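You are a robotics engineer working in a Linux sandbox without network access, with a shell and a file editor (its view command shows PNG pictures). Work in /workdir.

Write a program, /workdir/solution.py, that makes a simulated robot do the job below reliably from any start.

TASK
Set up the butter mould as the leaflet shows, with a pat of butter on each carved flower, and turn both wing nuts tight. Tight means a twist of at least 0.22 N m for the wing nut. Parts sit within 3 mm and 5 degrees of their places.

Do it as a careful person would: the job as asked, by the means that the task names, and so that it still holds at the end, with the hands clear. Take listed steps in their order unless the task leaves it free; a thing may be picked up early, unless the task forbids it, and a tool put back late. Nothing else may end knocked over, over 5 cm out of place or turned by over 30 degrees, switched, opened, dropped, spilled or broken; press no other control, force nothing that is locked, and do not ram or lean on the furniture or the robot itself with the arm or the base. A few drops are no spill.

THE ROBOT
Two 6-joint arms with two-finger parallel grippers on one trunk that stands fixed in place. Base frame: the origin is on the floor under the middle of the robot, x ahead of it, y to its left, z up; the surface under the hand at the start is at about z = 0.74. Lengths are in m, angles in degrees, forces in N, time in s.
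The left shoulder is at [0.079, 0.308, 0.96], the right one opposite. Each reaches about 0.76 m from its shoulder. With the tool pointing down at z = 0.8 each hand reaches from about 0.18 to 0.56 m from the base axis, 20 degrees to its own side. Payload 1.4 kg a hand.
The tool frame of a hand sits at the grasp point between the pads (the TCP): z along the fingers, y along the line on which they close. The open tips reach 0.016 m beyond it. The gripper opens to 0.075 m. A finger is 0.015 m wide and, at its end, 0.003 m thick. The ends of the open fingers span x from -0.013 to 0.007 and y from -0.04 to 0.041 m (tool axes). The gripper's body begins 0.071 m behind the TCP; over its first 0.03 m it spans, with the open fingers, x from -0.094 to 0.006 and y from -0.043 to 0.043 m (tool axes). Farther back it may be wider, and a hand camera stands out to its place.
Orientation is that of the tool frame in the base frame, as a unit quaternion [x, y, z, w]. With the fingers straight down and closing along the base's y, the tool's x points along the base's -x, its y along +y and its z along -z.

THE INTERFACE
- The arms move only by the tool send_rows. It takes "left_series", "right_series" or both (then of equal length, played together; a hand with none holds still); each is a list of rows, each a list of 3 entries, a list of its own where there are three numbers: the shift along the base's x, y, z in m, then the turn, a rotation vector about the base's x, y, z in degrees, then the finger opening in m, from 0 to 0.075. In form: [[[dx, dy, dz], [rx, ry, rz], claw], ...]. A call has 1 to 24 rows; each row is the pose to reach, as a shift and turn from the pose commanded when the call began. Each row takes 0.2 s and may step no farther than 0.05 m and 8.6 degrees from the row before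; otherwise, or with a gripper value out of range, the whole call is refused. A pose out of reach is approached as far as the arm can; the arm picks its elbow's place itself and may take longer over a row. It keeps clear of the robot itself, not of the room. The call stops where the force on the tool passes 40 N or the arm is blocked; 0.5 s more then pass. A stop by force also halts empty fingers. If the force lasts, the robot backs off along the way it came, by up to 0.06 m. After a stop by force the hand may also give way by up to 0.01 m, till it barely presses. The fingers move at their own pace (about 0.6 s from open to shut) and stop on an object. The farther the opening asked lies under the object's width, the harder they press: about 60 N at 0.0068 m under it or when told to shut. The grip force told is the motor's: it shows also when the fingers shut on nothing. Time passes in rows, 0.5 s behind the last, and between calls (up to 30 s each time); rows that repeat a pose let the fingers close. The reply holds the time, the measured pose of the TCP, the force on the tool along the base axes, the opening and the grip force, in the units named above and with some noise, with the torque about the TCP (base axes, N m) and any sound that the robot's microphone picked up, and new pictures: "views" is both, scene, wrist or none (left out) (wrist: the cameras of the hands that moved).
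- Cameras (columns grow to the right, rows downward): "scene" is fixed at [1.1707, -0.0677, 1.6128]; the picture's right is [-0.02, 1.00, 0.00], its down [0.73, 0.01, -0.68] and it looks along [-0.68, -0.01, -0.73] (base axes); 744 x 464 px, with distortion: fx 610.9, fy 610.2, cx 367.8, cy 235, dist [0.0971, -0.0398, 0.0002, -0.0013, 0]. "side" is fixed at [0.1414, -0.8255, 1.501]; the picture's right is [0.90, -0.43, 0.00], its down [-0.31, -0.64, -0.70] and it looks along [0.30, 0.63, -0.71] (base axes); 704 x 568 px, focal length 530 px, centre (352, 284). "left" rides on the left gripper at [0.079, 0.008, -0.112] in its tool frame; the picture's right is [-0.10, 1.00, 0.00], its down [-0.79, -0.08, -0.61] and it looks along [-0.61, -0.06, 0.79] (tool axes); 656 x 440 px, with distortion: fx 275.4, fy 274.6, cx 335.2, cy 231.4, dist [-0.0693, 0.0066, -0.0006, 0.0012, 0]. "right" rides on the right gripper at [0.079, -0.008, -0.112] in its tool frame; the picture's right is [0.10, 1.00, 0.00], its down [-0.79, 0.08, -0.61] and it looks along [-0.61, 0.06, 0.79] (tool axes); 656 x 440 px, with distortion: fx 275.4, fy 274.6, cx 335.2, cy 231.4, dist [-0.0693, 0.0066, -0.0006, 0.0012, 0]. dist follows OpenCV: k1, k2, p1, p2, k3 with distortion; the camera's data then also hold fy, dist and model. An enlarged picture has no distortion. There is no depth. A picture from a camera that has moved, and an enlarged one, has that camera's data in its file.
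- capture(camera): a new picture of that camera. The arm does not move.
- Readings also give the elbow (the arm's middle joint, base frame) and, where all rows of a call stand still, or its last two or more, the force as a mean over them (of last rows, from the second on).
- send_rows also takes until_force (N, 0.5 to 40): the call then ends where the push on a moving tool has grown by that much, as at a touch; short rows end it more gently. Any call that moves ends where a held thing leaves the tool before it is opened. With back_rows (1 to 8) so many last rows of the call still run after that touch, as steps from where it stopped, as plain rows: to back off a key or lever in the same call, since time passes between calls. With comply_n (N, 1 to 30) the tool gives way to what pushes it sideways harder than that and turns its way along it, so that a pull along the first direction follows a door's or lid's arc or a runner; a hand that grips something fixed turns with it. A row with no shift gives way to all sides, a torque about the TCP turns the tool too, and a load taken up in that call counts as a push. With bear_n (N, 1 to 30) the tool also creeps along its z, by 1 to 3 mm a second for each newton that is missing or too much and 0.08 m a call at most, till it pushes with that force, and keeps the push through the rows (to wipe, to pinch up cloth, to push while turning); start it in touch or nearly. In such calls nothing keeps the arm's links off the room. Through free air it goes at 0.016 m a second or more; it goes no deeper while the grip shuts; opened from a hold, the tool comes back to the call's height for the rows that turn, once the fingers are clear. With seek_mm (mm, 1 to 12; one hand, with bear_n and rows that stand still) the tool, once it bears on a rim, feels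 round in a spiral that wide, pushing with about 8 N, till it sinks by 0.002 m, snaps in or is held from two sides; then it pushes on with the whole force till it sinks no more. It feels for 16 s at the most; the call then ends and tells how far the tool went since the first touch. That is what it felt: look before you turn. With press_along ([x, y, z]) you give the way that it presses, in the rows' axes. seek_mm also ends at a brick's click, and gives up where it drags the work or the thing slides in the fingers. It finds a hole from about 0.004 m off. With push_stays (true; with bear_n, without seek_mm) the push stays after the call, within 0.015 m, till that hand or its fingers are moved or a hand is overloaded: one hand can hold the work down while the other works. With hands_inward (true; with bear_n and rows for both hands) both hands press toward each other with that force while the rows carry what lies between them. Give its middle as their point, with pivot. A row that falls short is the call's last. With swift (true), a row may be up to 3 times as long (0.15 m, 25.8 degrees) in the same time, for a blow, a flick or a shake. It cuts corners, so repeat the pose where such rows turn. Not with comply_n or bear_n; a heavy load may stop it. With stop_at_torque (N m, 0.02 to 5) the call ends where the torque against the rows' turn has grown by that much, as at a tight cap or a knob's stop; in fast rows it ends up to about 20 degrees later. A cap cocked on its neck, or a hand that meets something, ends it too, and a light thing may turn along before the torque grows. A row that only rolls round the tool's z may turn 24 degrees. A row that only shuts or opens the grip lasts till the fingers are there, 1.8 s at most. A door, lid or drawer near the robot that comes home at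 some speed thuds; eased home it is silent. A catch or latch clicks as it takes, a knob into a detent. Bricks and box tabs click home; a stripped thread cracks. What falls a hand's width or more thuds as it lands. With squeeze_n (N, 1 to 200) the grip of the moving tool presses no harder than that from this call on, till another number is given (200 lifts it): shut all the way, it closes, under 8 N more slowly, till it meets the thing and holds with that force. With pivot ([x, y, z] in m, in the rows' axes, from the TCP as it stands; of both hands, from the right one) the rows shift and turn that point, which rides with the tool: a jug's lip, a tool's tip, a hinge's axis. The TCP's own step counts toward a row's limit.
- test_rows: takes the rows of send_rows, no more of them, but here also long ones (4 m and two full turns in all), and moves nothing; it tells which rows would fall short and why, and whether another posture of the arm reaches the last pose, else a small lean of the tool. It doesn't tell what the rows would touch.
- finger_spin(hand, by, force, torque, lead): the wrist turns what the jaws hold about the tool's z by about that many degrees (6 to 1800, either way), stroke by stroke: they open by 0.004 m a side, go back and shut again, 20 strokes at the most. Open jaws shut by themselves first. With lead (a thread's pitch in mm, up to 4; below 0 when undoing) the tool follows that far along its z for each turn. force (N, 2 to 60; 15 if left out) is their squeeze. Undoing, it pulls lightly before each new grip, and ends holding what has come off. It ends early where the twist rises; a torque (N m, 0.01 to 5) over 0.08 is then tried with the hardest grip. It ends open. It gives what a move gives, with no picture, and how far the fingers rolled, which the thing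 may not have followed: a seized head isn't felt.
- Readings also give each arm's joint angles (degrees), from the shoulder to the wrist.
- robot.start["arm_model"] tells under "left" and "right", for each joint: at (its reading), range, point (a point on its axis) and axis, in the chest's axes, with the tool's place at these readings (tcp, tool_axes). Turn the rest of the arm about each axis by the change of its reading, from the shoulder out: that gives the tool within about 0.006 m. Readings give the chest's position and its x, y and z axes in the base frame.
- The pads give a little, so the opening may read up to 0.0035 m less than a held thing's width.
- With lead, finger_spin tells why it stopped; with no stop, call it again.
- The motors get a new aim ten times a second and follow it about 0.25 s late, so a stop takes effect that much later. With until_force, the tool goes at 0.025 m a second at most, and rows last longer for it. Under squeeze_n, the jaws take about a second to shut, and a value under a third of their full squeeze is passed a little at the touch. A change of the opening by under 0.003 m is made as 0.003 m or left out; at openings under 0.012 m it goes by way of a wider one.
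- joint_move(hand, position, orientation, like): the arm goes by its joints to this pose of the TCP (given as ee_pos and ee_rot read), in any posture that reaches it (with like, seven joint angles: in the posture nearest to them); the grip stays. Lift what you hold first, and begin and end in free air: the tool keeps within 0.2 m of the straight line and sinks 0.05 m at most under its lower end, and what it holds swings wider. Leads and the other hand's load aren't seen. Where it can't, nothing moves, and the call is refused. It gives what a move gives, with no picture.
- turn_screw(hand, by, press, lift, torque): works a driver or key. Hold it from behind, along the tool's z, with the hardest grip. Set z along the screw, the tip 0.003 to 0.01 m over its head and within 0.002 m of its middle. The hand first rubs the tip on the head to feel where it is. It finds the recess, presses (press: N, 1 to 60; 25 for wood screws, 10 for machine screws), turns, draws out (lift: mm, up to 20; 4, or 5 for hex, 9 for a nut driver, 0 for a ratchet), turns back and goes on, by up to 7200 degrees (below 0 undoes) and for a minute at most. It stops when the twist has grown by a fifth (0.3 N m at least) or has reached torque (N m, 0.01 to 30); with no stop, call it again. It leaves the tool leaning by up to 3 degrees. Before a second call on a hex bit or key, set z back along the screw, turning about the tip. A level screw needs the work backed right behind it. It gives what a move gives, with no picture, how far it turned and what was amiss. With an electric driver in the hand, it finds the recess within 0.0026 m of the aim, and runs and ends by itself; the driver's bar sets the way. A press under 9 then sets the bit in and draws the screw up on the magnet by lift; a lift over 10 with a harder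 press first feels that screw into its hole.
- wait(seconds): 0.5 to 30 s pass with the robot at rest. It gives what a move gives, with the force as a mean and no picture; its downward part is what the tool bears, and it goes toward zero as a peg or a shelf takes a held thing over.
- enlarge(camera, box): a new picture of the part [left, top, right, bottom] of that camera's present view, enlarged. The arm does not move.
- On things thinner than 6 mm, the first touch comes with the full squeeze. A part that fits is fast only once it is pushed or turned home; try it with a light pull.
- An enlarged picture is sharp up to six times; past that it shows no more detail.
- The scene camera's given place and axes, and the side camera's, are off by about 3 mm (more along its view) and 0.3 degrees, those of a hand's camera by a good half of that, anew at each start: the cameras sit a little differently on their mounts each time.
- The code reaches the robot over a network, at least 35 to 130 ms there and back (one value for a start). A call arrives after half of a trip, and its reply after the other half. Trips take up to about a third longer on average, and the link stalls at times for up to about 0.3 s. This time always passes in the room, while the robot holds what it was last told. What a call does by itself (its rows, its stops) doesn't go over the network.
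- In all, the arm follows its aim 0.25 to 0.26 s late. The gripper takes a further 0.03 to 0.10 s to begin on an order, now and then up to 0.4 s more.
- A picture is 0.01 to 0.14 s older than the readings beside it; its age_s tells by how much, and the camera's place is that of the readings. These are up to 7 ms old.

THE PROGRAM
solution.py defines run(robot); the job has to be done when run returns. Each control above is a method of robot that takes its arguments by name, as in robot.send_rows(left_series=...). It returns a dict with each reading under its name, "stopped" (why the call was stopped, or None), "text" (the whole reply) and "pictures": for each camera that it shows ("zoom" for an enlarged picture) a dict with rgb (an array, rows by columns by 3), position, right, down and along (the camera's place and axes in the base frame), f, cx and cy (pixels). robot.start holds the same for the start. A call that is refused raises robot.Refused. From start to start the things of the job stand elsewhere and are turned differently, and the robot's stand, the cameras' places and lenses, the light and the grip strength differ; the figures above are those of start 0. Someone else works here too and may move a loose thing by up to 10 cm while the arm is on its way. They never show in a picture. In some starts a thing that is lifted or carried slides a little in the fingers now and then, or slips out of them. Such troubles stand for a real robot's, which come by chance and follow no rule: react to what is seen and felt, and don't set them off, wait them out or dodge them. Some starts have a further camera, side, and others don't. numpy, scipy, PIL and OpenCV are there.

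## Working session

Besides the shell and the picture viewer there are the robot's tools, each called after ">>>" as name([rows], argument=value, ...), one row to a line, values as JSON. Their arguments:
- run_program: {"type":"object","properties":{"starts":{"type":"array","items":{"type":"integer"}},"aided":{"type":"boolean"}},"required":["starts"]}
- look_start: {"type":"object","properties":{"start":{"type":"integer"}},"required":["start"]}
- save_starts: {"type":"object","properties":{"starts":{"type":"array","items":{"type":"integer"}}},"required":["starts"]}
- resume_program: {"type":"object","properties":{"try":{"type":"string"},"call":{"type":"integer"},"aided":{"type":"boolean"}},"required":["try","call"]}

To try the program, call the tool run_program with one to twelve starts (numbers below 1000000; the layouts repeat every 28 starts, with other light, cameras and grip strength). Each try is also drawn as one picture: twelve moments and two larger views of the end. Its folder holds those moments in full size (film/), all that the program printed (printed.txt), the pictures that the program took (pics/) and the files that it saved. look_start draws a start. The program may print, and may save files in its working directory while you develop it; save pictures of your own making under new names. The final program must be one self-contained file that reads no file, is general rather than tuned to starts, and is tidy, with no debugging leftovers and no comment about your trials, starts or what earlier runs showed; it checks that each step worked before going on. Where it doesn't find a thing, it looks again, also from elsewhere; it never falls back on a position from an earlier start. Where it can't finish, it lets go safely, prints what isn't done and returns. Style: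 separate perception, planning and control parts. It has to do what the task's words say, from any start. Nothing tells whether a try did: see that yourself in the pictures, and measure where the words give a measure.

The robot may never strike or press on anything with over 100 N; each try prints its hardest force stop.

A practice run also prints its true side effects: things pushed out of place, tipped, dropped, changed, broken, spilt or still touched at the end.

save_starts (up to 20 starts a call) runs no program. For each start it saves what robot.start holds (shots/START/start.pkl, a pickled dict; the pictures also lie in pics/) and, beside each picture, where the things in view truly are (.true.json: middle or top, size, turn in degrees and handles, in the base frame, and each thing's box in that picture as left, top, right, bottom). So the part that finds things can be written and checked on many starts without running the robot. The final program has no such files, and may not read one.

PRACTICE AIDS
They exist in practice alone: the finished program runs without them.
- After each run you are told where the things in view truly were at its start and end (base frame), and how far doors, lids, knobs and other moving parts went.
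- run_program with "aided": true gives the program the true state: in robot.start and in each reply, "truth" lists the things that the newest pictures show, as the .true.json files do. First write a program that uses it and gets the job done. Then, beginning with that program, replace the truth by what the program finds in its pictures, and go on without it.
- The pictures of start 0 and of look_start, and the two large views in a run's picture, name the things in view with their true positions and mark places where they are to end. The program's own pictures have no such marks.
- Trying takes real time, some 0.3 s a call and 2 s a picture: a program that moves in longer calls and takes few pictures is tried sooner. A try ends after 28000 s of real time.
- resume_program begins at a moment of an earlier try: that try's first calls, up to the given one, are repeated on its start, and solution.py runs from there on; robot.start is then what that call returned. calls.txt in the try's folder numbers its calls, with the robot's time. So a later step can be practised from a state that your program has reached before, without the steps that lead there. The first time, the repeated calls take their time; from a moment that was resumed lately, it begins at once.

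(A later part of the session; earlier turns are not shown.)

```bash
cd /workdir && n=$(grep -n "=== move wing nut" runs/075_start69/log.txt | tail -1 | cut -d: -f1); sed -n "$n,+75p" runs/075_start69/log.txt | cut -c1-170; ls runs/075_start69/ov | awk -F. '$1>394 && $1<452' | tr '\n' ' '
```

```text
[394 946s] === move wing nut right cost 1.2 lean 0 w 18 [424.2 -538.3 739.6] -> [462.1 -103.4 858.1] True 
[397 954s] look r wing  0.95/81 | bad: ['long ']
[398 956s] grasp miss [-0.0 -0.4 0.2] [0.1 -0.0 0.1]
[399 957s] width 17.0 18.0
[400 959s] inward [15.  0.  0.]
[402 965s] look r wing  0.84/67 base 0.92/170 | bad: ['press']
[403 966s] look r wing  0.87/61 base 0.91/164 | bad: ['press', 'press', 'press']
[403 966s] align [0.3 -0.2 11.4] [-0.3 0.7 0.2]
[404 966s] glance side wing  0.70/60 base 0.94/448 | bad: []
[405 968s] look r wing  0.90/60 base 0.93/165 | bad: ['press']
[405 968s] align [0.2 0.2 6.7] [-0.3 0.4 -0.2]
[409 978s] pull 10.96 [ 0.1 -0.3 -0.2]
[412 986s] look r wing  0.85/65 base 0.93/165 | bad: ['press', 'press']
[412 986s] align [-0.1 -0.2 9.4] [-0.1 0.3 0.1]
[413 986s] glance side wing  0.73/53 base 0.95/453 | bad: []
[414 988s] look r wing  0.87/70 base 0.92/166 | bad: ['press', 'press']
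[414 988s] align [-0.2 -0.2 5.4] [-0.1 0.4 0.1]
[418 998s] pull 8.68 [ 1.  -0.1 -0.3]
[421 1006s] look r wing  0.86/70 base 0.91/164 | bad: ['press', 'press']
[421 1006s] align [-1.7 0.1 11.0] [-0.1 0.5 -0.3]
[422 1006s] glance side wing  0.69/52 base 0.96/436 | bad: []
[423 1008s] look r wing  0.89/71 base 0.92/169 | bad: ['press']
[423 1008s] align [0.2 0.5 4.5] [-0.0 0.2 0.1]
[427 1018s] pull 9.11 [-0.1 -0.8 -1.8]
[430 1026s] look r wing  0.87/67 base 0.93/169 | bad: ['press', 'press']
[430 1026s] align [0.9 -0.2 9.2] [-0.2 -0.0 0.2]
[431 1026s] glance side wing  0.71/52 base 0.95/452 | bad: []
[432 1028s] look r wing  0.84/66 base 0.92/167 | bad: ['press', 'press']
[433 1029s] look r wing  0.85/68 base 0.92/170 | bad: ['press', 'press']
[434 1030s] look r wing  0.87/65 base 0.93/168 | bad: ['press', 'press']
[434 1030s] align [0.9 0.3 4.8] [0.2 0.3 0.3]
[438 1040s] pull 9.3 [-1.  -0.2 -1.1]
[438] TROUBLE the wing nut does not take the thread
CK 438 1472s real 137s cpu
Trouble: the wing nut does not take the thread
[441 1049s] look r wing  0.86/66 base 0.92/167 | bad: ['press']
[442 1050s] look r wing  0.90/67 base 0.92/166 | bad: ['press', 'press']
[442 1050s] align [0.3 -0.2 8.5] [0.2 -0.0 0.0]
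[443 1050s] glance side wing  0.70/54 base 0.96/460 | bad: []
[444 1052s] look r wing  0.89/68 base 0.93/168 | bad: ['press', 'press']
[444 1052s] align [0.4 -0.5 7.7] [0.0 0.0 0.0]
[448 1063s] pull 0.51 [-1.6 -0.4 -5.6]
CK 450 1525s real 138s cpu
[453 1081s] stroke h117.8 w16.8 False 0.08 yaw -59 0.88 (120.0, 117)
[457 1099s] stroke h117.2 w16.8 False 0.05 yaw 121 0.90 (-55.0, 117)
[461 1115s] stroke h116.6 w16.8 False 0.01 yaw -55 0.90 (126.0, 116)
[466 1133s] stroke h116.0 w16.8 False 0.01 yaw 127 0.88 (-53.0, 115)
[470 1149s] stroke h115.3 w16.8 False 0.03 yaw -52 0.88 (128.0, 115)
[475 1167s] stroke h114.8 w16.8 False 0.04 yaw 128 0.90 (-52.0, 114)
[481 1184s] stroke h114.2 w16.8 False 0.05 yaw -52 0.91 (127.0, 113)
[486 1200s] stroke h113.6 w17.0 False -0.02 yaw 127 0.88 (-53.0, 113)
[492 1221s] stroke h112.9 w16.8 False 0.03 yaw -52 0.90 (128.0, 112)
[496 1237s] stroke h112.2 w16.8 False 0.03 yaw 129 0.86 (-50.0, 112)
[502 1254s] stroke h111.6 w16.8 False 0.06 yaw -50 0.91 (130.0, 111)
  [507] STOP stopped in row 11 (right hand): the torque grew by the amount asked; the commanded pose is now the measured one
  [507] > stopped in row 11 (right hand): the torque grew by the amount asked; the commanded pose is now the measured one
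[507 1270s] stroke h111.0 w16.0 True -0.08 yaw 130 0.88 (75.0, 111)
[509 1274s] twist 0.14
[510 1278s] twist 0.15
[511 1282s] twist 0.24
[512 1286s] twist 0.22
[513 1290s] twist 0.26
[514 1293s] twist 0.35
[515 1297s] twist 0.38
[516 1301s] twist 0.42
[517 1305s] twist 0.52
CK 520 1965s real 144s cpu
CK 520 1966s real 144s cpu
The mould is set up and both wing nuts are tight.
396.jpg 397.jpg 398.jpg 400.jpg 402.jpg 403.jpg 404.jpg 405.jpg 411.jpg 412.jpg 413.jpg 414.jpg 420.jpg 421.jpg 422.jpg 423.jpg 429.jpg 430.jpg 431.jpg 432.jpg 433.jpg 434.jpg 441.jpg 442.jpg 443.jpg 444.jpg 451.jpg 
```

```bash
cd /workdir; ls; wc -l src/*.py; cat src/skills.py
```

```text
build.py
crop.py
dev.py
dev_solution.py
ed.py
lay.py
lint.py
mont.py
pics
replay.py
runs
shots
solution.py
src
start0
sumlog.sh
sv
t_apart.py
t_arms.py
t_ba.py
t_beam.py
t_but.py
t_but2.py
t_but3.py
t_but4.py
t_but5.py
t_cmd.py
t_col.py
t_dent.py
t_det.py
t_det2.py
t_det3.py
t_dim.py
t_dims.py
t_err.py
t_fail.py
t_far.py
t_fing.py
t_fing2.py
t_fit.py
t_floor.py
t_go.py
t_guard.py
t_guard2.py
t_jerr.py
t_jerr2.py
t_kin.py
t_limb.py
t_look.py
t_loop.py
t_map.py
t_map2.py
t_noise.py
t_nut.py
t_nut2.py
t_open.py
t_pat.py
t_plan.py
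t_plan2.py
t_rake.py
t_rows.py
t_slid.py
t_spot.py
t_stuck.py
t_survey.py
t_truth.py
topdown.py
v
   163 src/control.py
    51 src/explore.py
   393 src/finding.py
    96 src/geom.py
   137 src/harness.py
   206 src/job.py
    70 src/kin.py
   506 src/planning.py
   218 src/shapes.py
   676 src/skills.py
    13 src/t_side.py
   303 src/vision.py
   409 src/world.py
  3241 total
from control import *


class Stuck(Exception):
    """The job cannot be finished."""


class Seat:
    """A part's place in the base's frame. It is let go `drop` above it and may first touch at the `entries` above it."""

    def __init__(self, kind, x, y, z, turn=0, entries=(), drop=0):
        self.kind, self.pose = kind, pose(rot_z(turn * DEG), np.array([x, y, z]) * MM)
        self.entries, self.drop = np.array(entries) * MM, drop * MM
        self.thing, self.hand, self.done = None, None, False

    def poses(self):
        return [self.pose @ pose(rot_z(a * DEG)) for a in range(0, 360, 30 if self.kind == "wing nut" else 180)]


def leaflet_steps():
    return [[Seat("carved plate", x, 0, 24, entries=[5]) for x in (-39, 39)],
            [Seat("long side", 0, y, 18, entries=[18, 6]) for y in (-29, 29)],
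            [Seat("cross board", x, 0, 24, 90, entries=[50, 22]) for x in (0, -78, 78)],
            [Seat("butter pat", x, 0, 36, entries=[38], drop=22) for x in (-39, 39)],
            [Seat("pressing block", x, 0, 64, entries=[10]) for x in (-39, 39)],
            [Seat("press bar", 0, 0, 97, entries=[23])],
            [Seat("wing nut", x, 0, 118, entries=[2]) for x in (-118, 118)]]


NUT_DOWN, PITCH, TIGHT = 0.111, 1.25 * MM, 0.48
BOSS_GRASP = pinch(0, 0, 3.5 * MM, 0, 0)


def resting_doubt(thing, place, shift_mm, turn_deg):
    """The covariance of a thing that rests on the table or on other things; a lying nut may also roll onto a wing."""
    cov = spread((shift_mm, shift_mm, 0.2), (0.2, 0.2, turn_deg)) + is_perched(thing.kind, place) * spread(3, 4)
    return cov + (thing.kind == "wing nut" and rest_of(thing.kind, place) == 1) * spread(0, (0, 0, 12), place[:3, :3])


class Worker:
    """The handling skills."""

    def __init__(self, link, world, planner):
        self.link, self.world, self.planner = link, world, planner
        self.arms = {hand: Arm(link, world, name) for name, hand in world.hands.items()}
        self.finder, self.base = Finder(world), None

    def note(self, *words):
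        pass

    def way(self, arm, goal, opening):
        up, middle, over = self.planner.path(arm.hand, goal, arm.opening if opening is None else opening)
        rise = arm.straight(up, 0.025) if norm(pose_gap(arm.hand.tool, up)[0]) > 2 * MM else []
        return rise + [middle, over] + arm.straight(goal, 0.02, over)

    def travel(self, arm, goal, opening=None, look=True):
        arm.go(self.way(arm, goal, opening), opening, look=look)

    def park(self, needed=None):
        """Takes the arms home, both at once if both are out, unless only the needed one is."""
        homes = {arm: mirrored(hand, *HOME) for hand, arm in self.arms.items()}
        out = [arm for arm, home in homes.items() if norm(pose_gap(arm.hand.tool, home)[0]) > 0.05]
        if len(out) == 2:
            go_together({arm: self.way(arm, homes[arm], None) for arm in out})
        elif out and out[0] is not needed:
            self.travel(out[0], homes[out[0]], look=False)

    def call_on(self, hand):
        """The arm of this hand, with the other one out of its way."""
        self.park(self.arms[hand])
        return self.arms[hand]

    def look_from(self, hand, tool):
        """The arm of this hand, with a picture from this pose or as near to it as it gets."""
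        arm = self.call_on(hand)
        try:
            self.travel(arm, tool, OPEN)
        except FellShort:
            arm.rest()
        return arm

    def survey(self):
        """Finds the parts and maps the table: from across it, from high above, and if need be from nearer by."""
        for hand, arm in self.arms.items():
            arm.go([mirrored(hand, *HOME)], OPEN)
        self.finder.take_in(View(self.link.capture(camera="scene")["pictures"]["scene"]), self.world.cameras["scene"])
        for rows in (HIGH_LOOKOUTS, LOW_LOOKOUTS):
            for hand, tool in self.planner.lookouts(rows):
                self.finder.take_in(View(self.look_from(hand, tool).picture), hand)
            self.finder.settle()
            missing = [looks.shape.name for looks in self.finder.missing() if looks.shape.name != "leaflet"]
            if not missing:
                self.finder.add_holders()
            self.planner.floor = self.finder.floor()
            if not missing:
                self.base = self.world.of_kind("base")[0]
                for name, camera in self.world.cameras.items():
                    if name != "scene":
                        self.world.observe(View(self.link.capture(camera=name)["pictures"][name]), camera)
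                return
        raise Stuck("not found: " + ", ".join(missing))

    def search_views(self, point):
        """Pictures of the place round the point, then of the whole table, each with its camera and how far to look."""
        for camera in self.world.cameras.values():
            view = self.enlarged(camera, point + box_dots((-0.12, 0.12), (-0.12, 0.12), (0, 0), 1))
            if view:
                self.world.observe(view, camera)
                yield view, camera, 0.15
        for views, reach in ((self.planner.vantages(point), 0.15), (self.planner.lookouts(LOW_LOOKOUTS + HIGH_LOOKOUTS), 1.5)):
            for hand, tool in views:
                arm = self.look_from(hand, tool)
                arm.look()
                yield arm.view, hand, reach

    def find_again(self, thing):
        """Looks for a lost thing till one picture shows it clearly or two agree."""
        earlier = []
        for view, camera, reach in self.search_views(thing.centre):
            sighting = self.finder.spot(view, camera, thing, reach)
            self.note("spot", view, thing, sighting)
            if sighting and sighting.quality > 0.5:
                if sighting.quality > 0.78 or any(norm(s.centre - sighting.centre) < 8 * MM for s in earlier):
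                    self.world.relocate(thing, sighting.pose, resting_doubt(thing, sighting.pose, 3, 4), camera)
                    return
                earlier.append(sighting)
        raise Stuck("a %s cannot be found" % thing.kind)

    def distrust(self, thing):
        """Allows for a thing having slid between the pads, or having been pushed."""
        if thing.holder:
            about_pads = carried(np.eye(3), thing.grip[:3, 3] - PAD)
            turn = min(0.6 / thing.shape.size.max(), 10)
            self.world.loosen(thing, about_pads @ spread((5, 0.4, 5), (turn / 4, turn, turn / 4)) @ about_pads.T)
        else:
            self.world.loosen(thing, spread(3, 4) if thing.base else resting_doubt(thing, thing.pose, 8, 8))

    def watch(self, arm, *things):
        """Looks from the hand, and once more with less trust in the model if one of these things does not fit."""
        state = self.world.state()
        arm.look()
        self.note("look", arm, things)
        doubtful = [t for t in things if not t.fits()]
        if doubtful:
            self.world.restore(state)
            arm.rest()
            self.world.slacken(arm.hand, 9)
            for t in doubtful:
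                self.distrust(t)
            state = self.world.state()
            arm.look()
            self.note("look", arm, things)
            for t in things:
                if not t.fits(0.5 if t.holder else 0.4 if t.base or t is self.base else 0.62):
                    self.world.restore(state)
                    t.lost = not t.holder and not t.base
                    raise Trouble("the %s is not where it should be" % t.kind)
        for t in self.planner.loose():
            if t.seen[1] > 40 and not t.holder:
                t.strikes = (t.strikes + 1) * (t.seen[0] < 0.4)

    def enlarged(self, camera, points):
        """An enlarged picture of these points from a fixed camera, or None if they are out of its view."""
        box = camera.box_round(points)
        return box and View(self.link.enlarge(camera=camera.name, box=box)["pictures"]["zoom"])

    def glance(self, thing):
        """Fits the model to the fixed camera that shows most of the thing; of a held one, most that the hand's doesn't."""
        def worth(camera):
            camera.view.pose = camera.pose
            shown = visible_edges(camera.view, thing, self.world.known, self.world.covers(camera), 1.0)["weight"].sum()
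            return shown * (0.3 + abs(unit(thing.centre - camera.pose[:3, 3]) @ thing.holder.tool[:3, 1]) if thing.holder else 1)

        def agreement():
            """How well the thing fits this picture and the last one from the hand that holds it."""
            for picture, eye in views:
                picture.pose = eye.pose
            return np.mean([support(picture, thing, self.world.known, self.world.covers(eye))[0] for picture, eye in views])

        camera, thing.seen = max(self.world.cameras.values(), key=worth), (0.0, 0.0)
        view = self.enlarged(camera, apply(thing.pose, thing.shape.corners))
        if not view:
            return
        state = self.world.state()
        self.world.observe(view, camera)
        self.note("glance", view, (thing, self.base), camera.name)
        if thing.seen[1] > 25 and not thing.fits():
            views = [(view, camera)] + ([(self.arms[thing.holder].view, thing.holder)] if thing.holder else [])
            before, first, seen = agreement(), self.world.state(), thing.seen
            self.world.restore(state)
            self.distrust(thing)
            for picture, eye in views:
                self.world.observe(picture, eye)
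            self.note("glance", view, (thing, self.base), "again %.2f %.2f" % (before, agreement()))
            if agreement() < max(before + 0.08, 0.6):
                self.world.restore(first)
                thing.seen = seen

    def steer(self, arm, target, tolerance, tries=3):
        """Corrects by the readings till the tool is at the pose."""
        for _ in range(tries):
            if norm(pose_gap(arm.hand.tool, target)[0]) < tolerance:
                break
            arm.go([target], pace=0.3)

    def close_on(self, arm, move):
        """Grips a part. The fingers pass the squeeze asked at the touch, so a pat gets the least, and again till it holds."""
        if move.thing.kind != "butter pat":
            arm.grip(0, squeeze_n=200 if move.thing.kind != "wing nut" else 10 if move.width > 0.03 else 25)
            return
        for squeeze in (1, 1, 1, 1.5, 1.5, 2, 2):
            arm.grip(0, 2, squeeze_n=squeeze)
            if arm.hand.squeeze < 1.8 or arm.hand.width > move.width:
                arm.grip(0, 2)
            if arm.hand.squeeze > 1.8:
                return
            arm.grip(move.width + 9 * MM)
        raise Trouble("the fingers do not take hold of the butter pat")

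    def pick(self, arm, move):
        thing, hand = move.thing, arm.hand

        def tool(height):
            return raised(stance(thing) @ move.tool, height)

        thing.tried_grasps.append((hand, move.tool))
        over = apply(thing.pose, thing.shape.corners)[:, 2].max() - apply(tool(0), CLOUD.hull)[:, 2].min()
        self.travel(arm, tool(over + 0.04), move.opening)
        self.watch(arm, thing)
        arm.go(arm.straight(tool(over + 0.005)), look=True)
        self.watch(arm, thing)
        touching = thing.kind == "wing nut" and rest_of(thing.kind, thing.pose) > 0
        arm.go(arm.straight(tool(3 * MM * touching), 0.006), look=True)
        self.watch(arm, thing)
        self.steer(arm, tool(3 * MM * touching), 1.5 * MM)
        if touching:
            arm.go(arm.straight(tool(-1.5 * MM), 0.003), free=False)
        self.note("grasp", arm, tool(0))
        miss, ahead = pose_gap(hand.tool, tool(0))[0], -unit(np.cross(UP, hand.tool[:3, 1]))
        short = np.clip(miss @ ahead, 0, 0.02 * (hand.joints[2] < CREEPS_BELOW))
        if norm(miss - ahead * short) > 8 * MM:
            raise Trouble("the hand does not get to the " + thing.kind)
        thing.lost, thing.guesses = True, [thing.pose]
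        self.close_on(arm, move)
        self.note("width", hand.width / MM, move.width / MM)
        if abs(hand.width - move.width + 1 * MM) > (12 if move.rough else 5 if thing.kind == "butter pat" else 3.5) * MM:
            raise Trouble("the grip on the %s failed" % thing.kind)
        planned, grip = inv(move.tool), inv(hand.tool) @ thing.pose
        d, turn = pose_gap(planned, grip)
        grip, cov = moved(planned, d * [1, 0, 1], turn * [0, 1, 0]), spread((0.8, 0.2, 0.8), (0.4, 1.5, 0.25))
        if move.rough:
            grip, cov = between(planned, inv(hand.tool) @ thing.pose, 0.5), spread(3, (3, 3, 12), planned[:3, :3] @ thing.pose[:3, :3].T)
        elif thing.kind == "butter pat":
            across = np.abs(move.tool[:2, 1])
            thing.shape = make_butter(squeezed=1 - across * (1 - (hand.width + 0.2 * MM) / move.width))
        elif thing.kind == "pressing block" or (thing.kind == "wing nut" and not touching):
            grip = moved(grip, turn=planned[:3, 2] * (turn @ planned[:3, 2]))
            cov = cov + spread(0, (0, 0, 3), planned[:3, :3])
        elif thing.kind == "wing nut":
            grip = inv(hand.tool) @ thing.pose
            grip = moved(grip, -apply(grip, UP * WING_TIP) * [0, 1, 0])
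            about_tips = carried(np.eye(3), -grip[:3, 2] * WING_TIP)
            cov = about_tips @ spread((1, 0.3, 1), (4, 7, 4)) @ about_tips.T
        self.world.take(thing, hand, grip, cov)
        arm.go(arm.straight(raised(hand.tool, 0.03), 0.01), look=True)
        self.watch(arm, thing)
        inward = self.planner.off_edge(hand)
        self.note("inward", inward / MM)
        if inward.any():
            arm.go(arm.straight(moved(hand.tool, inward)))

    def let_go(self, arm, move, opening):
        self.world.put(move.thing, move.thing.pose, spread(1.5, 2), arm.hand)
        arm.grip(opening, 2)

    def put_down(self, arm, move):
        thing = move.thing

        def tool(height):
            planned = move.place @ (move.tool if move.rough or thing.kind == "wing nut" else inv(thing.grip))
            lowest = apply(planned @ thing.grip, thing.shape.corners)[:, 2].min()
< truncated lines 365-489 >
...pth, arm.hand.force, offset)
            at = inv(self.base.pose @ local) @ thing.pose
            tipped_up = thing.kind == "butter pat" and at[2, 2] < math.cos(2.5 * DEG)
            if self.misfit(thing, self.base.pose @ local)[1] < entry - 2.5 * MM and not tipped_up:
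                return offset
            scatter = rng.normal(size=3) * [0.6 * MM, 0.6 * MM, 0.5 * MM / thing.shape.size[0]] * (attempt > 2)
            offset = np.clip(offset - 0.7 * np.array([*at[:2, 3], yaw_of(at)]) + scatter, -limit, limit)
        raise Trouble("the %s does not go in" % thing.kind)

    def sweep_in(self, arm, thing, local):
        """Drags a long side's lower corner across the groove till it drops in, then lowers the other end."""
        out, end = np.sign(local[1, 3] * local[1, 1]), np.sign(apply(inv(thing.grip), PAD)[0])
        corner = np.array([end * 98, out * 5, 0]) * MM

        def play(step, *keys):
            """Each key: the corner's shift toward its end, outward and up (mm), and how far the other end is raised."""
            path = [arm.hand.tool]
            for x, y, z, pitch in keys:
                at = pose(rot_y(end * pitch * DEG), corner + np.array([end * x, out * y, z]) * MM) @ shift(*-corner)
                path += arm.straight(self.base.pose @ local @ at @ inv(thing.grip), step * MM, path[-1])
            arm.go(path[1:], free=z > 20, look=True)
            self.world.jolt(thing)
            self.watch(arm, thing, self.base)
            self.note("down", thing, self.base.pose @ local, 0, z * MM, arm.hand.force, np.zeros(3))
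            return apply(inv(self.base.pose @ local) @ thing.pose, corner)[2]

        for attempt in range(4):
            play(8, (-6, 3.5 + attempt, 23, 2))
            low = play(1.5, (-6, 3.5 + attempt, 9, 2), (-6, 1, 0, 2), (-6, -7, 0, 2), (-6, 5, 0, 2), (-6, 0, 0, 2))
            for reach in (8, 9, 10):
                if 2.5 * MM < low < 12 * MM:
                    low = play(2, (-6, -reach, 0, 2), (-6, reach, 0, 2), (-6, -reach, 0, 2), (-6, 0, 0, 2))
            for _ in range(2 * (low < 3.5 * MM)):
                play(3, (-4, 0, 1, 2), (7, 0, 1, 2), (7, 0, 0, 0), (6, 0, -2, -1), (0, 0, -3, 0))
                if self.misfit(thing, self.base.pose @ local)[1] < 3 * MM:
                    return
        raise Trouble("the long side does not go in")

    def check_grip(self, move):
        """A part that has swung round between the pads is to be put down and taken anew."""
        if abs(pose_gap(inv(move.tool), move.thing.grip)[1][1]) > 15 * DEG:
            move.tries += 1
            raise Trouble("the %s has turned in the fingers" % move.thing.kind)

    def tap_down(self, arm, thing, place):
        """Pushes a dropped pat level with the fingertips, unless a fixed camera shows that it is."""
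        state = self.world.state()
        self.glance(thing)
        self.note("tap", thing.seen, self.misfit(thing, place))
        if thing.seen[0] < 0.62 or thing.seen[1] < 10 or self.misfit(thing, place)[1] > 4 * MM:
            self.world.restore(state)
            tip = min(apply(arm.hand.tool, CLOUD.at(0.0)), key=lambda point: point[2])
            low = moved(arm.hand.tool, apply(place, UP * (thing.shape.size[2] + 4 * MM)) - tip)
            high = raised(low, 0.045)
            arm.go(arm.straight(high) + [high] * 3, POKING)
            arm.go(arm.straight(low, 0.004) + arm.straight(high, 0.015, low), free=False, look=True)

    def lower_in(self, arm, move):
        """Brings the held part over its seat and down into it."""
        thing, (seat, local) = move.thing, move.goal
        self.travel(arm, self.base.pose @ raised(local, seat.entries[0] + 0.022) @ inv(thing.grip))
        self.world.jolt(thing)
        self.watch(arm, thing, self.base)
        self.check_grip(move)
        self.hover(arm, thing, local, seat.entries[0] + 0.009, 4 * MM)
        self.glance(thing)
        self.check_grip(move)
        if thing.kind == "long side":
            self.sweep_in(arm, thing, local)
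        else:
            self.hover(arm, thing, local, seat.entries[0] + 0.004, (1.1 if seat.drop else 1.5) * MM)
            for entry in seat.entries:
                offset = self.peck(arm, thing, local, entry, max(entry - 7 * MM, -3 * MM))
            end = pose(rot_z(offset[2] / 2), (*offset[:2] / 2, seat.drop or -3 * MM))
            arm.go(arm.straight(self.base.pose @ local @ end @ inv(thing.grip), 0.005), free=False, look=True)
            self.world.jolt(thing)
            self.watch(arm, thing, self.base)
            if seat.drop:
                self.glance(thing)
            self.note("down", thing, self.base.pose @ local, 0, 0, arm.hand.force, offset)
        if self.misfit(thing, self.base.pose @ local)[1] > max(seat.drop + 0.009, 0.012):
            raise Trouble("the %s does not go down" % thing.kind)

    def insert(self, arm, move):
        """Builds the held part in. One that leaves the fingers right over its seat may well have dropped into it."""
        thing, (seat, local) = move.thing, move.goal
        thing.guesses.append(self.base.pose @ local)
        try:
            self.lower_in(arm, move)
        except Trouble:
            sideways, high = self.misfit(thing, self.base.pose @ local)
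            if not arm.hand.has_lost_load() or sideways > 6 * MM or high > seat.entries[0] + 6 * MM:
                raise
        self.let_go(arm, move, move.width + (0.02 if seat.drop else 0.007))
        place, tilts = self.base.pose @ local, np.minimum(1.5, 2 * MM / thing.shape.size[[1, 0, 0]] / DEG)
        self.world.put(thing, place, spread((1, 1, 1.5), tilts, place[:3, :3]), self.base)
        arm.go(arm.straight(raised(arm.hand.tool, 0.05), 0.01), look=True)
        if seat.drop:
            self.tap_down(arm, thing, place)
        self.watch(arm, thing, self.base)
        self.note("placed", thing, self.base.pose @ local)
        if not self.settle_in(thing, seat):
            self.glance(thing)
            if not self.settle_in(thing, seat):
                raise Trouble("the %s does not sit right" % thing.kind)

    def settle_in(self, thing, seat):
        """Takes the part as built in if it sits in the seat. Returns whether it does."""
        sideways, high = min(self.misfit(thing, self.base.pose @ local) for local in seat.poses())
        if sideways < 3.5 * MM and high < (8 if seat.drop else 3.5) * MM:
            thing.base, seat.thing, seat.done = self.base, thing, True
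        return seat.done

    def on_stud(self, seat, yaw, height):
        return pose(rot_z(yaw), apply(self.base.pose, [*seat.pose[:2, 3], height]))

    def stroke_ends(self, hand, seat, grasp):
        """The nut's turn with the wrist wound back, and at the end of a stroke, which leaves room for tightening."""
        ends = []
        for roll in (-102 * DEG, 78 * DEG):
            yaw = math.atan2(*(self.on_stud(seat, 0, 0)[:3, 3] - hand.kin.foot)[1::-1]) - roll
            yaw -= math.atan2(-grasp[0, 1], grasp[1, 1])
            for _ in range(4):
                yaw += wrap(hand.joints_for(self.on_stud(seat, yaw, NUT_DOWN) @ grasp)[5] - roll)
            ends.append(yaw)
        return ends

    def turn(self, arm, seat, grasp, start, end, height, **options):
        yaws = np.linspace(start, end, int(abs(end - start) / (7.9 * DEG)) + 2)[1:]
        return arm.go([self.on_stud(seat, yaw, height) @ grasp for yaw in yaws], **options)

    def start_nut(self, arm, move):
        """Sets the nut on its stud and gives it a first turn, till a light pull no longer lifts it."""
        thing, seat, hand = move.thing, move.goal[0], arm.hand
        rest = seat.pose[2, 3]
        for attempt in range(4):
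            first, last = self.stroke_ends(hand, seat, inv(thing.grip))
            local = inv(self.base.pose) @ self.on_stud(seat, first, rest)
            self.travel(arm, self.base.pose @ raised(local, 0.022) @ inv(thing.grip))
            self.watch(arm, thing, self.base)
            self.hover(arm, thing, local, 0.009, 2 * MM)
            self.glance(thing)
            self.hover(arm, thing, local, 0.005, 0.8 * MM)
            arm.go(arm.straight(self.base.pose @ raised(local, -0.004) @ inv(thing.grip), 0.002), free=False)
            self.turn(arm, seat, inv(thing.grip), first, last, rest - 0.004, free=False, stop_at_torque=0.15)
            low = hand.tool
            arm.go(arm.straight(raised(low, 0.009), 0.003), free=False)
            self.note("pull", (hand.tool[2, 3] - low[2, 3]) / MM, hand.force)
            if hand.tool[2, 3] - low[2, 3] < 0.004:
                arm.go([low], free=False)
                there = self.on_stud(seat, yaw_of(thing.pose), rest)
                self.world.put(thing, there, spread((0.3, 0.3, 1), (0.5, 0.5, 8)), self.base)
                thing.base, seat.thing, seat.hand = self.base, thing, hand
                arm.grip(OPEN, 2)
                return
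        raise Trouble("the wing nut does not take the thread")

    def find_wings(self, arm, thing):
        """Looks at a nut on its stud, whichever way its wings point."""
        def agreement(where):
            others = [t for t in self.world.known if t is not thing]
            share, count = support(arm.view, Body(thing.shape, where), others, arm.hand.bodies())
            return (share - 0.5) * count

        self.watch(arm, self.base)
        best = max((moved(thing.pose, turn=UP * a * DEG) for a in range(-90, 90, 6)), key=agreement)
        if agreement(best) > agreement(thing.pose) + 2:
            self.world.put(thing, best, spread((0.3, 0.3, 0.8), (0.3, 0.3, 4)), self.base)
            self.world.observe(arm.view, arm.hand, [thing], rough=False)

    def screw_down(self, seat):
        """Turns a nut down its stud, half a turn at a time, and then tight."""
        thing, hand, arm = seat.thing, seat.hand, self.call_on(seat.hand)
        first, last = self.stroke_ends(hand, seat, BOSS_GRASP)

        def height():
            return float(np.clip((inv(self.base.pose) @ thing.pose)[2, 3], NUT_DOWN, seat.pose[2, 3]))

        def wound_back():
            return first + 11 * DEG - (first + 11 * DEG - yaw_of(thing.pose)) % math.pi

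        def turned():
            return (first + last) / 2 + wrap(yaw_of(hand.tool @ inv(BOSS_GRASP)) - (first + last) / 2)

        if norm(apply(hand.tool, PAD) - thing.centre) > 0.008:
            self.travel(arm, self.on_stud(seat, wound_back(), height() + 0.03) @ BOSS_GRASP, OPEN)
            self.find_wings(arm, thing)
            arm.go(arm.straight(self.on_stud(seat, wound_back(), height()) @ BOSS_GRASP, 0.008))
        stops = 0
        for stroke in range(22):
            for _ in range(3):
                self.turn(arm, seat, BOSS_GRASP, turned(), wound_back(), height(), look=True)
                self.find_wings(arm, thing)
                if abs(wrap(wound_back() - turned(), math.pi)) < 12 * DEG:
                    break
            arm.grip(0, squeeze_n=30)
            start, stopped = turned(), False
            if abs(hand.width - 17 * MM) < 4 * MM:
                stopped = self.turn(arm, seat, BOSS_GRASP, start, last, height() - 1.5 * MM, free=False, stop_at_torque=0.13)
            stops = (stops + 1) * stopped
            self.note("stroke", thing, seat, height() / MM, hand.width / MM, stopped, hand.torque[2])
            seat.done = stopped and height() < NUT_DOWN + (1 + min(stops, 2) * 1.5) * MM and self.tighten(arm, seat, turned())
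            arm.grip(OPEN)
            gone = turned() - start
            there = self.on_stud(seat, yaw_of(thing.pose) + gone, max(height() + PITCH * gone / (2 * math.pi), NUT_DOWN))
            self.world.put(thing, there, spread((0.3, 0.3, 0.6), (0.3, 0.3, 12)), self.base)
            if seat.done:
                arm.go(arm.straight(raised(hand.tool, 0.04), 0.01))
                return
        raise Trouble("the wing nut does not come tight")

    def tighten(self, arm, seat, yaw):
        """Turns on in small steps till the wrist shows the twist, with a margin for its friction."""
        arm.grip(0, 2, squeeze_n=200)
        for step in range(1, 12):
            arm.go([self.on_stud(seat, yaw - step * 3 * DEG, NUT_DOWN) @ BOSS_GRASP] * 2, free=False)
            self.note("twist", arm.hand.torque[2])
            if arm.hand.torque[2] > TIGHT or arm.hand.joints[5] > 110 * DEG:
                break
        tight = arm.hand.torque[2] > TIGHT
        arm.go([arm.hand.tool], free=False)
        return tight

    def move_base(self, site):
        """Takes the base by both studs to its site."""
        def plan():
            way = self.planner.carry_base(base, site)
            if not way:
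                raise Trouble("the base cannot be taken by both studs")
            return way

        base = self.base
        self.park()
        for attempt in range(2):
            go_together({self.arms[hand]: self.way(self.arms[hand], raised(start, 0.075), 0.045)
                         for hand, (start, _) in plan()[0].items()}, 0.045, views="wrist")
            for arm in self.arms.values():
                self.watch(arm, base)
            tools, site, lift = plan()
            if all(norm(pose_gap(hand.tool, ends[0])[1]) < 0.3 for hand, ends in tools.items()):
                break
        arms = {self.arms[hand]: ends for hand, ends in tools.items()}
        go_together({arm: arm.straight(raised(start, 0.06)) + arm.straight(start, start=raised(start, 0.06))
                     for arm, (start, _) in arms.items()})
        for arm, (start, _) in arms.items():
            self.steer(arm, start, 1.5 * MM)
            arm.grip(0, squeeze_n=30)
            self.note("width", arm.hand.width / MM, 16)
            if abs(arm.hand.width - 15.5 * MM) > 3 * MM:
                raise Trouble("the grip on a stud failed")
        first = base.pose
        studs = {arm: apply(inv(first), apply(ends[0], PAD)) for arm, ends in arms.items()}
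        count = int(max(norm(pose_gap(*ends)[0]) for ends in arms.values()) / 0.012) + 2

        def tool(arm, part, height):
            m = between(*arms[arm], part)
            return moved(m, apply(between(first, site, part), studs[arm]) - apply(m, PAD) + UP * height)

        rises = np.linspace(0, lift, int(lift / 0.01) + 2)[1:]
        way = [(0, h) for h in rises] + [(p, lift) for p in np.linspace(0, 1, count)[1:]] + [(1, lift - h) for h in rises]
        go_together({arm: [tool(arm, *at) for at in way] for arm in arms})
        a, b = sorted(arms, key=lambda arm: studs[arm][0])
        pads = [apply(arm.hand.tool, PAD) for arm in (a, b)]
        where = pose(rot_z(math.atan2(*(pads[1] - pads[0])[1::-1])), (*np.mean(pads, 0)[:2], TABLE))
        self.note("base", where, site, lift)
        self.world.put(base, where, spread((3, 3, 0.2), (0.1, 0.1, 1.5)))
        for arm in arms:
            arm.grip(0.045, 2)
        go_together({arm: arm.straight(raised(arm.hand.tool, 0.08)) for arm in arms}, views="wrist")
        for arm in arms:
            self.watch(arm, base)
```

```bash
cd /workdir; sed -n 296,430p src/skills.py
```

```text
        back = -unit(arm.hand.tool[:3, 2] * [1, 1, 0]) * 0.02 * (move.opening < move.width + 7 * MM)
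        clear = moved(arm.hand.tool, back + UP * 4 * MM)
        arm.go(arm.straight(clear, 0.007) + arm.straight(raised(clear, 0.046), start=clear), look=True)
        self.watch(arm, thing)

    def swing(self, arm, move, droop):
        """Lets the bar turn to this slope in a light grip on one end, with its other end on the table."""
        bar, level = move.thing, move.place @ move.tool
        ahead, length = -unit(np.cross(UP, level[:3, 1])), bar.shape.size[0] / 2 - RAKE_HOLD[0]
        way = [moved(level, length * (ahead * (1 - math.cos(a)) + UP * math.sin(a))) for a in np.linspace(move.droop, droop, 12)]
        self.travel(arm, raised(way[0], 0.005), look=False)
        arm.grip(0, 3, squeeze_n=2)
        move.droop = droop
        arm.go(way, free=False)
        arm.grip(0, 3, squeeze_n=200)
        self.world.take(bar, arm.hand, about(PAD, rot_y(droop)) @ inv(move.tool), spread((2, 0.2, 2), (0.4, 3, 0.4)))
        arm.go(arm.straight(raised(arm.hand.tool, 0.02)), look=True)
        self.watch(arm, bar)

    def rake(self, arm, move):
        """Draws a far part nearer with the end of the bar, which is then to go back to where it lay."""
        bar, (thing, pull) = move.thing, move.rakes
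        start = moved(move.place @ move.tool @ about(PAD, rot_y(DROOP)) @ inv(move.tool), -thing.pose[:3, 3])
        move.rakes, move.goal, move.place = None, None, bar.guesses[0]
        thing.shoves += 1

        def tool(height, part=0.0):
            return moved(start, thing.pose[:3, 3] + UP * height + pull * part) @ inv(bar.grip)

        self.swing(arm, move, DROOP)
        self.travel(arm, tool(0.04))
        self.watch(arm, bar, thing)
        arm.go(arm.straight(tool(0.01)), look=True)
        self.watch(arm, bar, thing)
        self.glance(thing)
        self.note("grasp", arm, tool(0.01))
        low, end = -5 * MM, 1 + 0.02 / norm(pull)
        way = arm.straight(tool(low), 0.005) + arm.straight(tool(low, end), 0.008, tool(low))
        arm.go(way + arm.straight(tool(0.04, end - 0.1), 0.012, way[-1]), free=False)
        self.take_as_shoved(thing, pull * 0.9)

    def take_as_shoved(self, thing, push):
        there = moved(thing.pose, push)
        self.world.put(thing, there, resting_doubt(thing, there, 15, 15))
        thing.lost, thing.guesses, thing.tried_grasps = True, [there], []

    def nudge(self, thing, hand, tool, push):
        """Pushes a part clear of its neighbours with the fingertips."""
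        arm, start = self.call_on(hand), moved(tool, -thing.pose[:3, 3])
        self.travel(arm, raised(tool, 0.06), POKING)
        self.watch(arm, thing)
        arm.go(arm.straight(moved(start, thing.pose[:3, 3] + UP * 0.025)), look=True)
        self.watch(arm, thing)
        start = moved(start, thing.pose[:3, 3])
        end = moved(start, push + unit(push) * 0.01)
        self.take_as_shoved(thing, push)
        arm.go(arm.straight(start, 0.006) + arm.straight(end, 0.005, start) + arm.straight(raised(end, 0.05), 0.01, end), free=False)

    def deliver(self, move):
        """Takes the part in the hand to its seat or to its place on the table."""
        arm = self.call_on(move.hand)
        move.tries += 1
        if move.rakes:
            self.rake(arm, move)
        if move.droop:
            self.swing(arm, move, 0)
        if not move.goal:
            self.put_down(arm, move)
        elif move.thing.kind == "wing nut":
            self.start_nut(arm, move)
        else:
            self.insert(arm, move)

    def withdraw(self, arm):
        """Lifts a hand that is down among the things; an empty one opens a little first."""
        if arm.hand.tool[2, 3] < TABLE + 0.17:
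            if not arm.hand.load:
                arm.go([arm.hand.tool], min(arm.hand.width + 0.012, OPEN), free=False)
            with contextlib.suppress(FellShort):
                arm.go(arm.straight(raised(arm.hand.tool, 0.04), 0.008))

    def misfit(self, thing, place):
        """How far the part's lower corners are from over their places, and how high the highest is above its place."""
        corners = np.array([(x, y, 0) for x in (-0.5, 0.5) for y in (-0.5, 0.5)]) * thing.shape.size
        gaps = apply(inv(place) @ thing.pose, corners) - corners
        return np.abs(gaps[:, :2]).max(), gaps[:, 2].max()

    def hover(self, arm, thing, local, height, tolerance):
        """Brings the held part over its seat, and corrects it by eye."""
        for _ in range(3):
            arm.go(arm.straight(self.base.pose @ raised(local, height) @ inv(thing.grip), 0.008), look=True)
            self.watch(arm, thing, self.base)
            if self.misfit(thing, self.base.pose @ local)[0] < tolerance:
                break
        self.note("align", thing, self.base.pose @ local)

    def peck(self, arm, thing, local, entry, depth):
        """Lowers the part past an entry. Where it lands on the rim, the picture shows how to aim the next try."""
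        offset, limit, rng = np.zeros(3), np.array([4 * MM, 4 * MM, 2 * DEG]), np.random.default_rng(0)

        def tool(height):
            return self.base.pose @ local @ pose(rot_z(offset[2]), (*offset[:2], height)) @ inv(thing.grip)

        for attempt in range(12):
            above = tool(entry + 4 * MM)
            arm.go([above] * 3 + arm.straight(tool(depth), 0.0025, above), pace=0.3, free=False, look=True)
            self.world.jolt(thing)
            self.watch(arm, thing, self.base)
            if attempt % 3 == 1 or thing.kind == "butter pat":
                self.glance(thing)
            self.note("down", thing, self.base.pose @ local, entry, depth, arm.hand.force, offset)
            at = inv(self.base.pose @ local) @ thing.pose
            tipped_up = thing.kind == "butter pat" and at[2, 2] < math.cos(2.5 * DEG)
            if self.misfit(thing, self.base.pose @ local)[1] < entry - 2.5 * MM and not tipped_up:
                return offset
            scatter = rng.normal(size=3) * [0.6 * MM, 0.6 * MM, 0.5 * MM / thing.shape.size[0]] * (attempt > 2)
            offset = np.clip(offset - 0.7 * np.array([*at[:2, 3], yaw_of(at)]) + scatter, -limit, limit)
        raise Trouble("the %s does not go in" % thing.kind)

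    def sweep_in(self, arm, thing, local):
        """Drags a long side's lower corner across the groove till it drops in, then lowers the other end."""
        out, end = np.sign(local[1, 3] * local[1, 1]), np.sign(apply(inv(thing.grip), PAD)[0])
        corner = np.array([end * 98, out * 5, 0]) * MM

        def play(step, *keys):
            """Each key: the corner's shift toward its end, outward and up (mm), and how far the other end is raised."""
            path = [arm.hand.tool]
            for x, y, z, pitch in keys:
                at = pose(rot_y(end * pitch * DEG), corner + np.array([end * x, out * y, z]) * MM) @ shift(*-corner)
                path += arm.straight(self.base.pose @ local @ at @ inv(thing.grip), step * MM, path[-1])
            arm.go(path[1:], free=z > 20, look=True)
            self.world.jolt(thing)
            self.watch(arm, thing, self.base)
            self.note("down", thing, self.base.pose @ local, 0, z * MM, arm.hand.force, np.zeros(3))
            return apply(inv(self.base.pose @ local) @ thing.pose, corner)[2]
```

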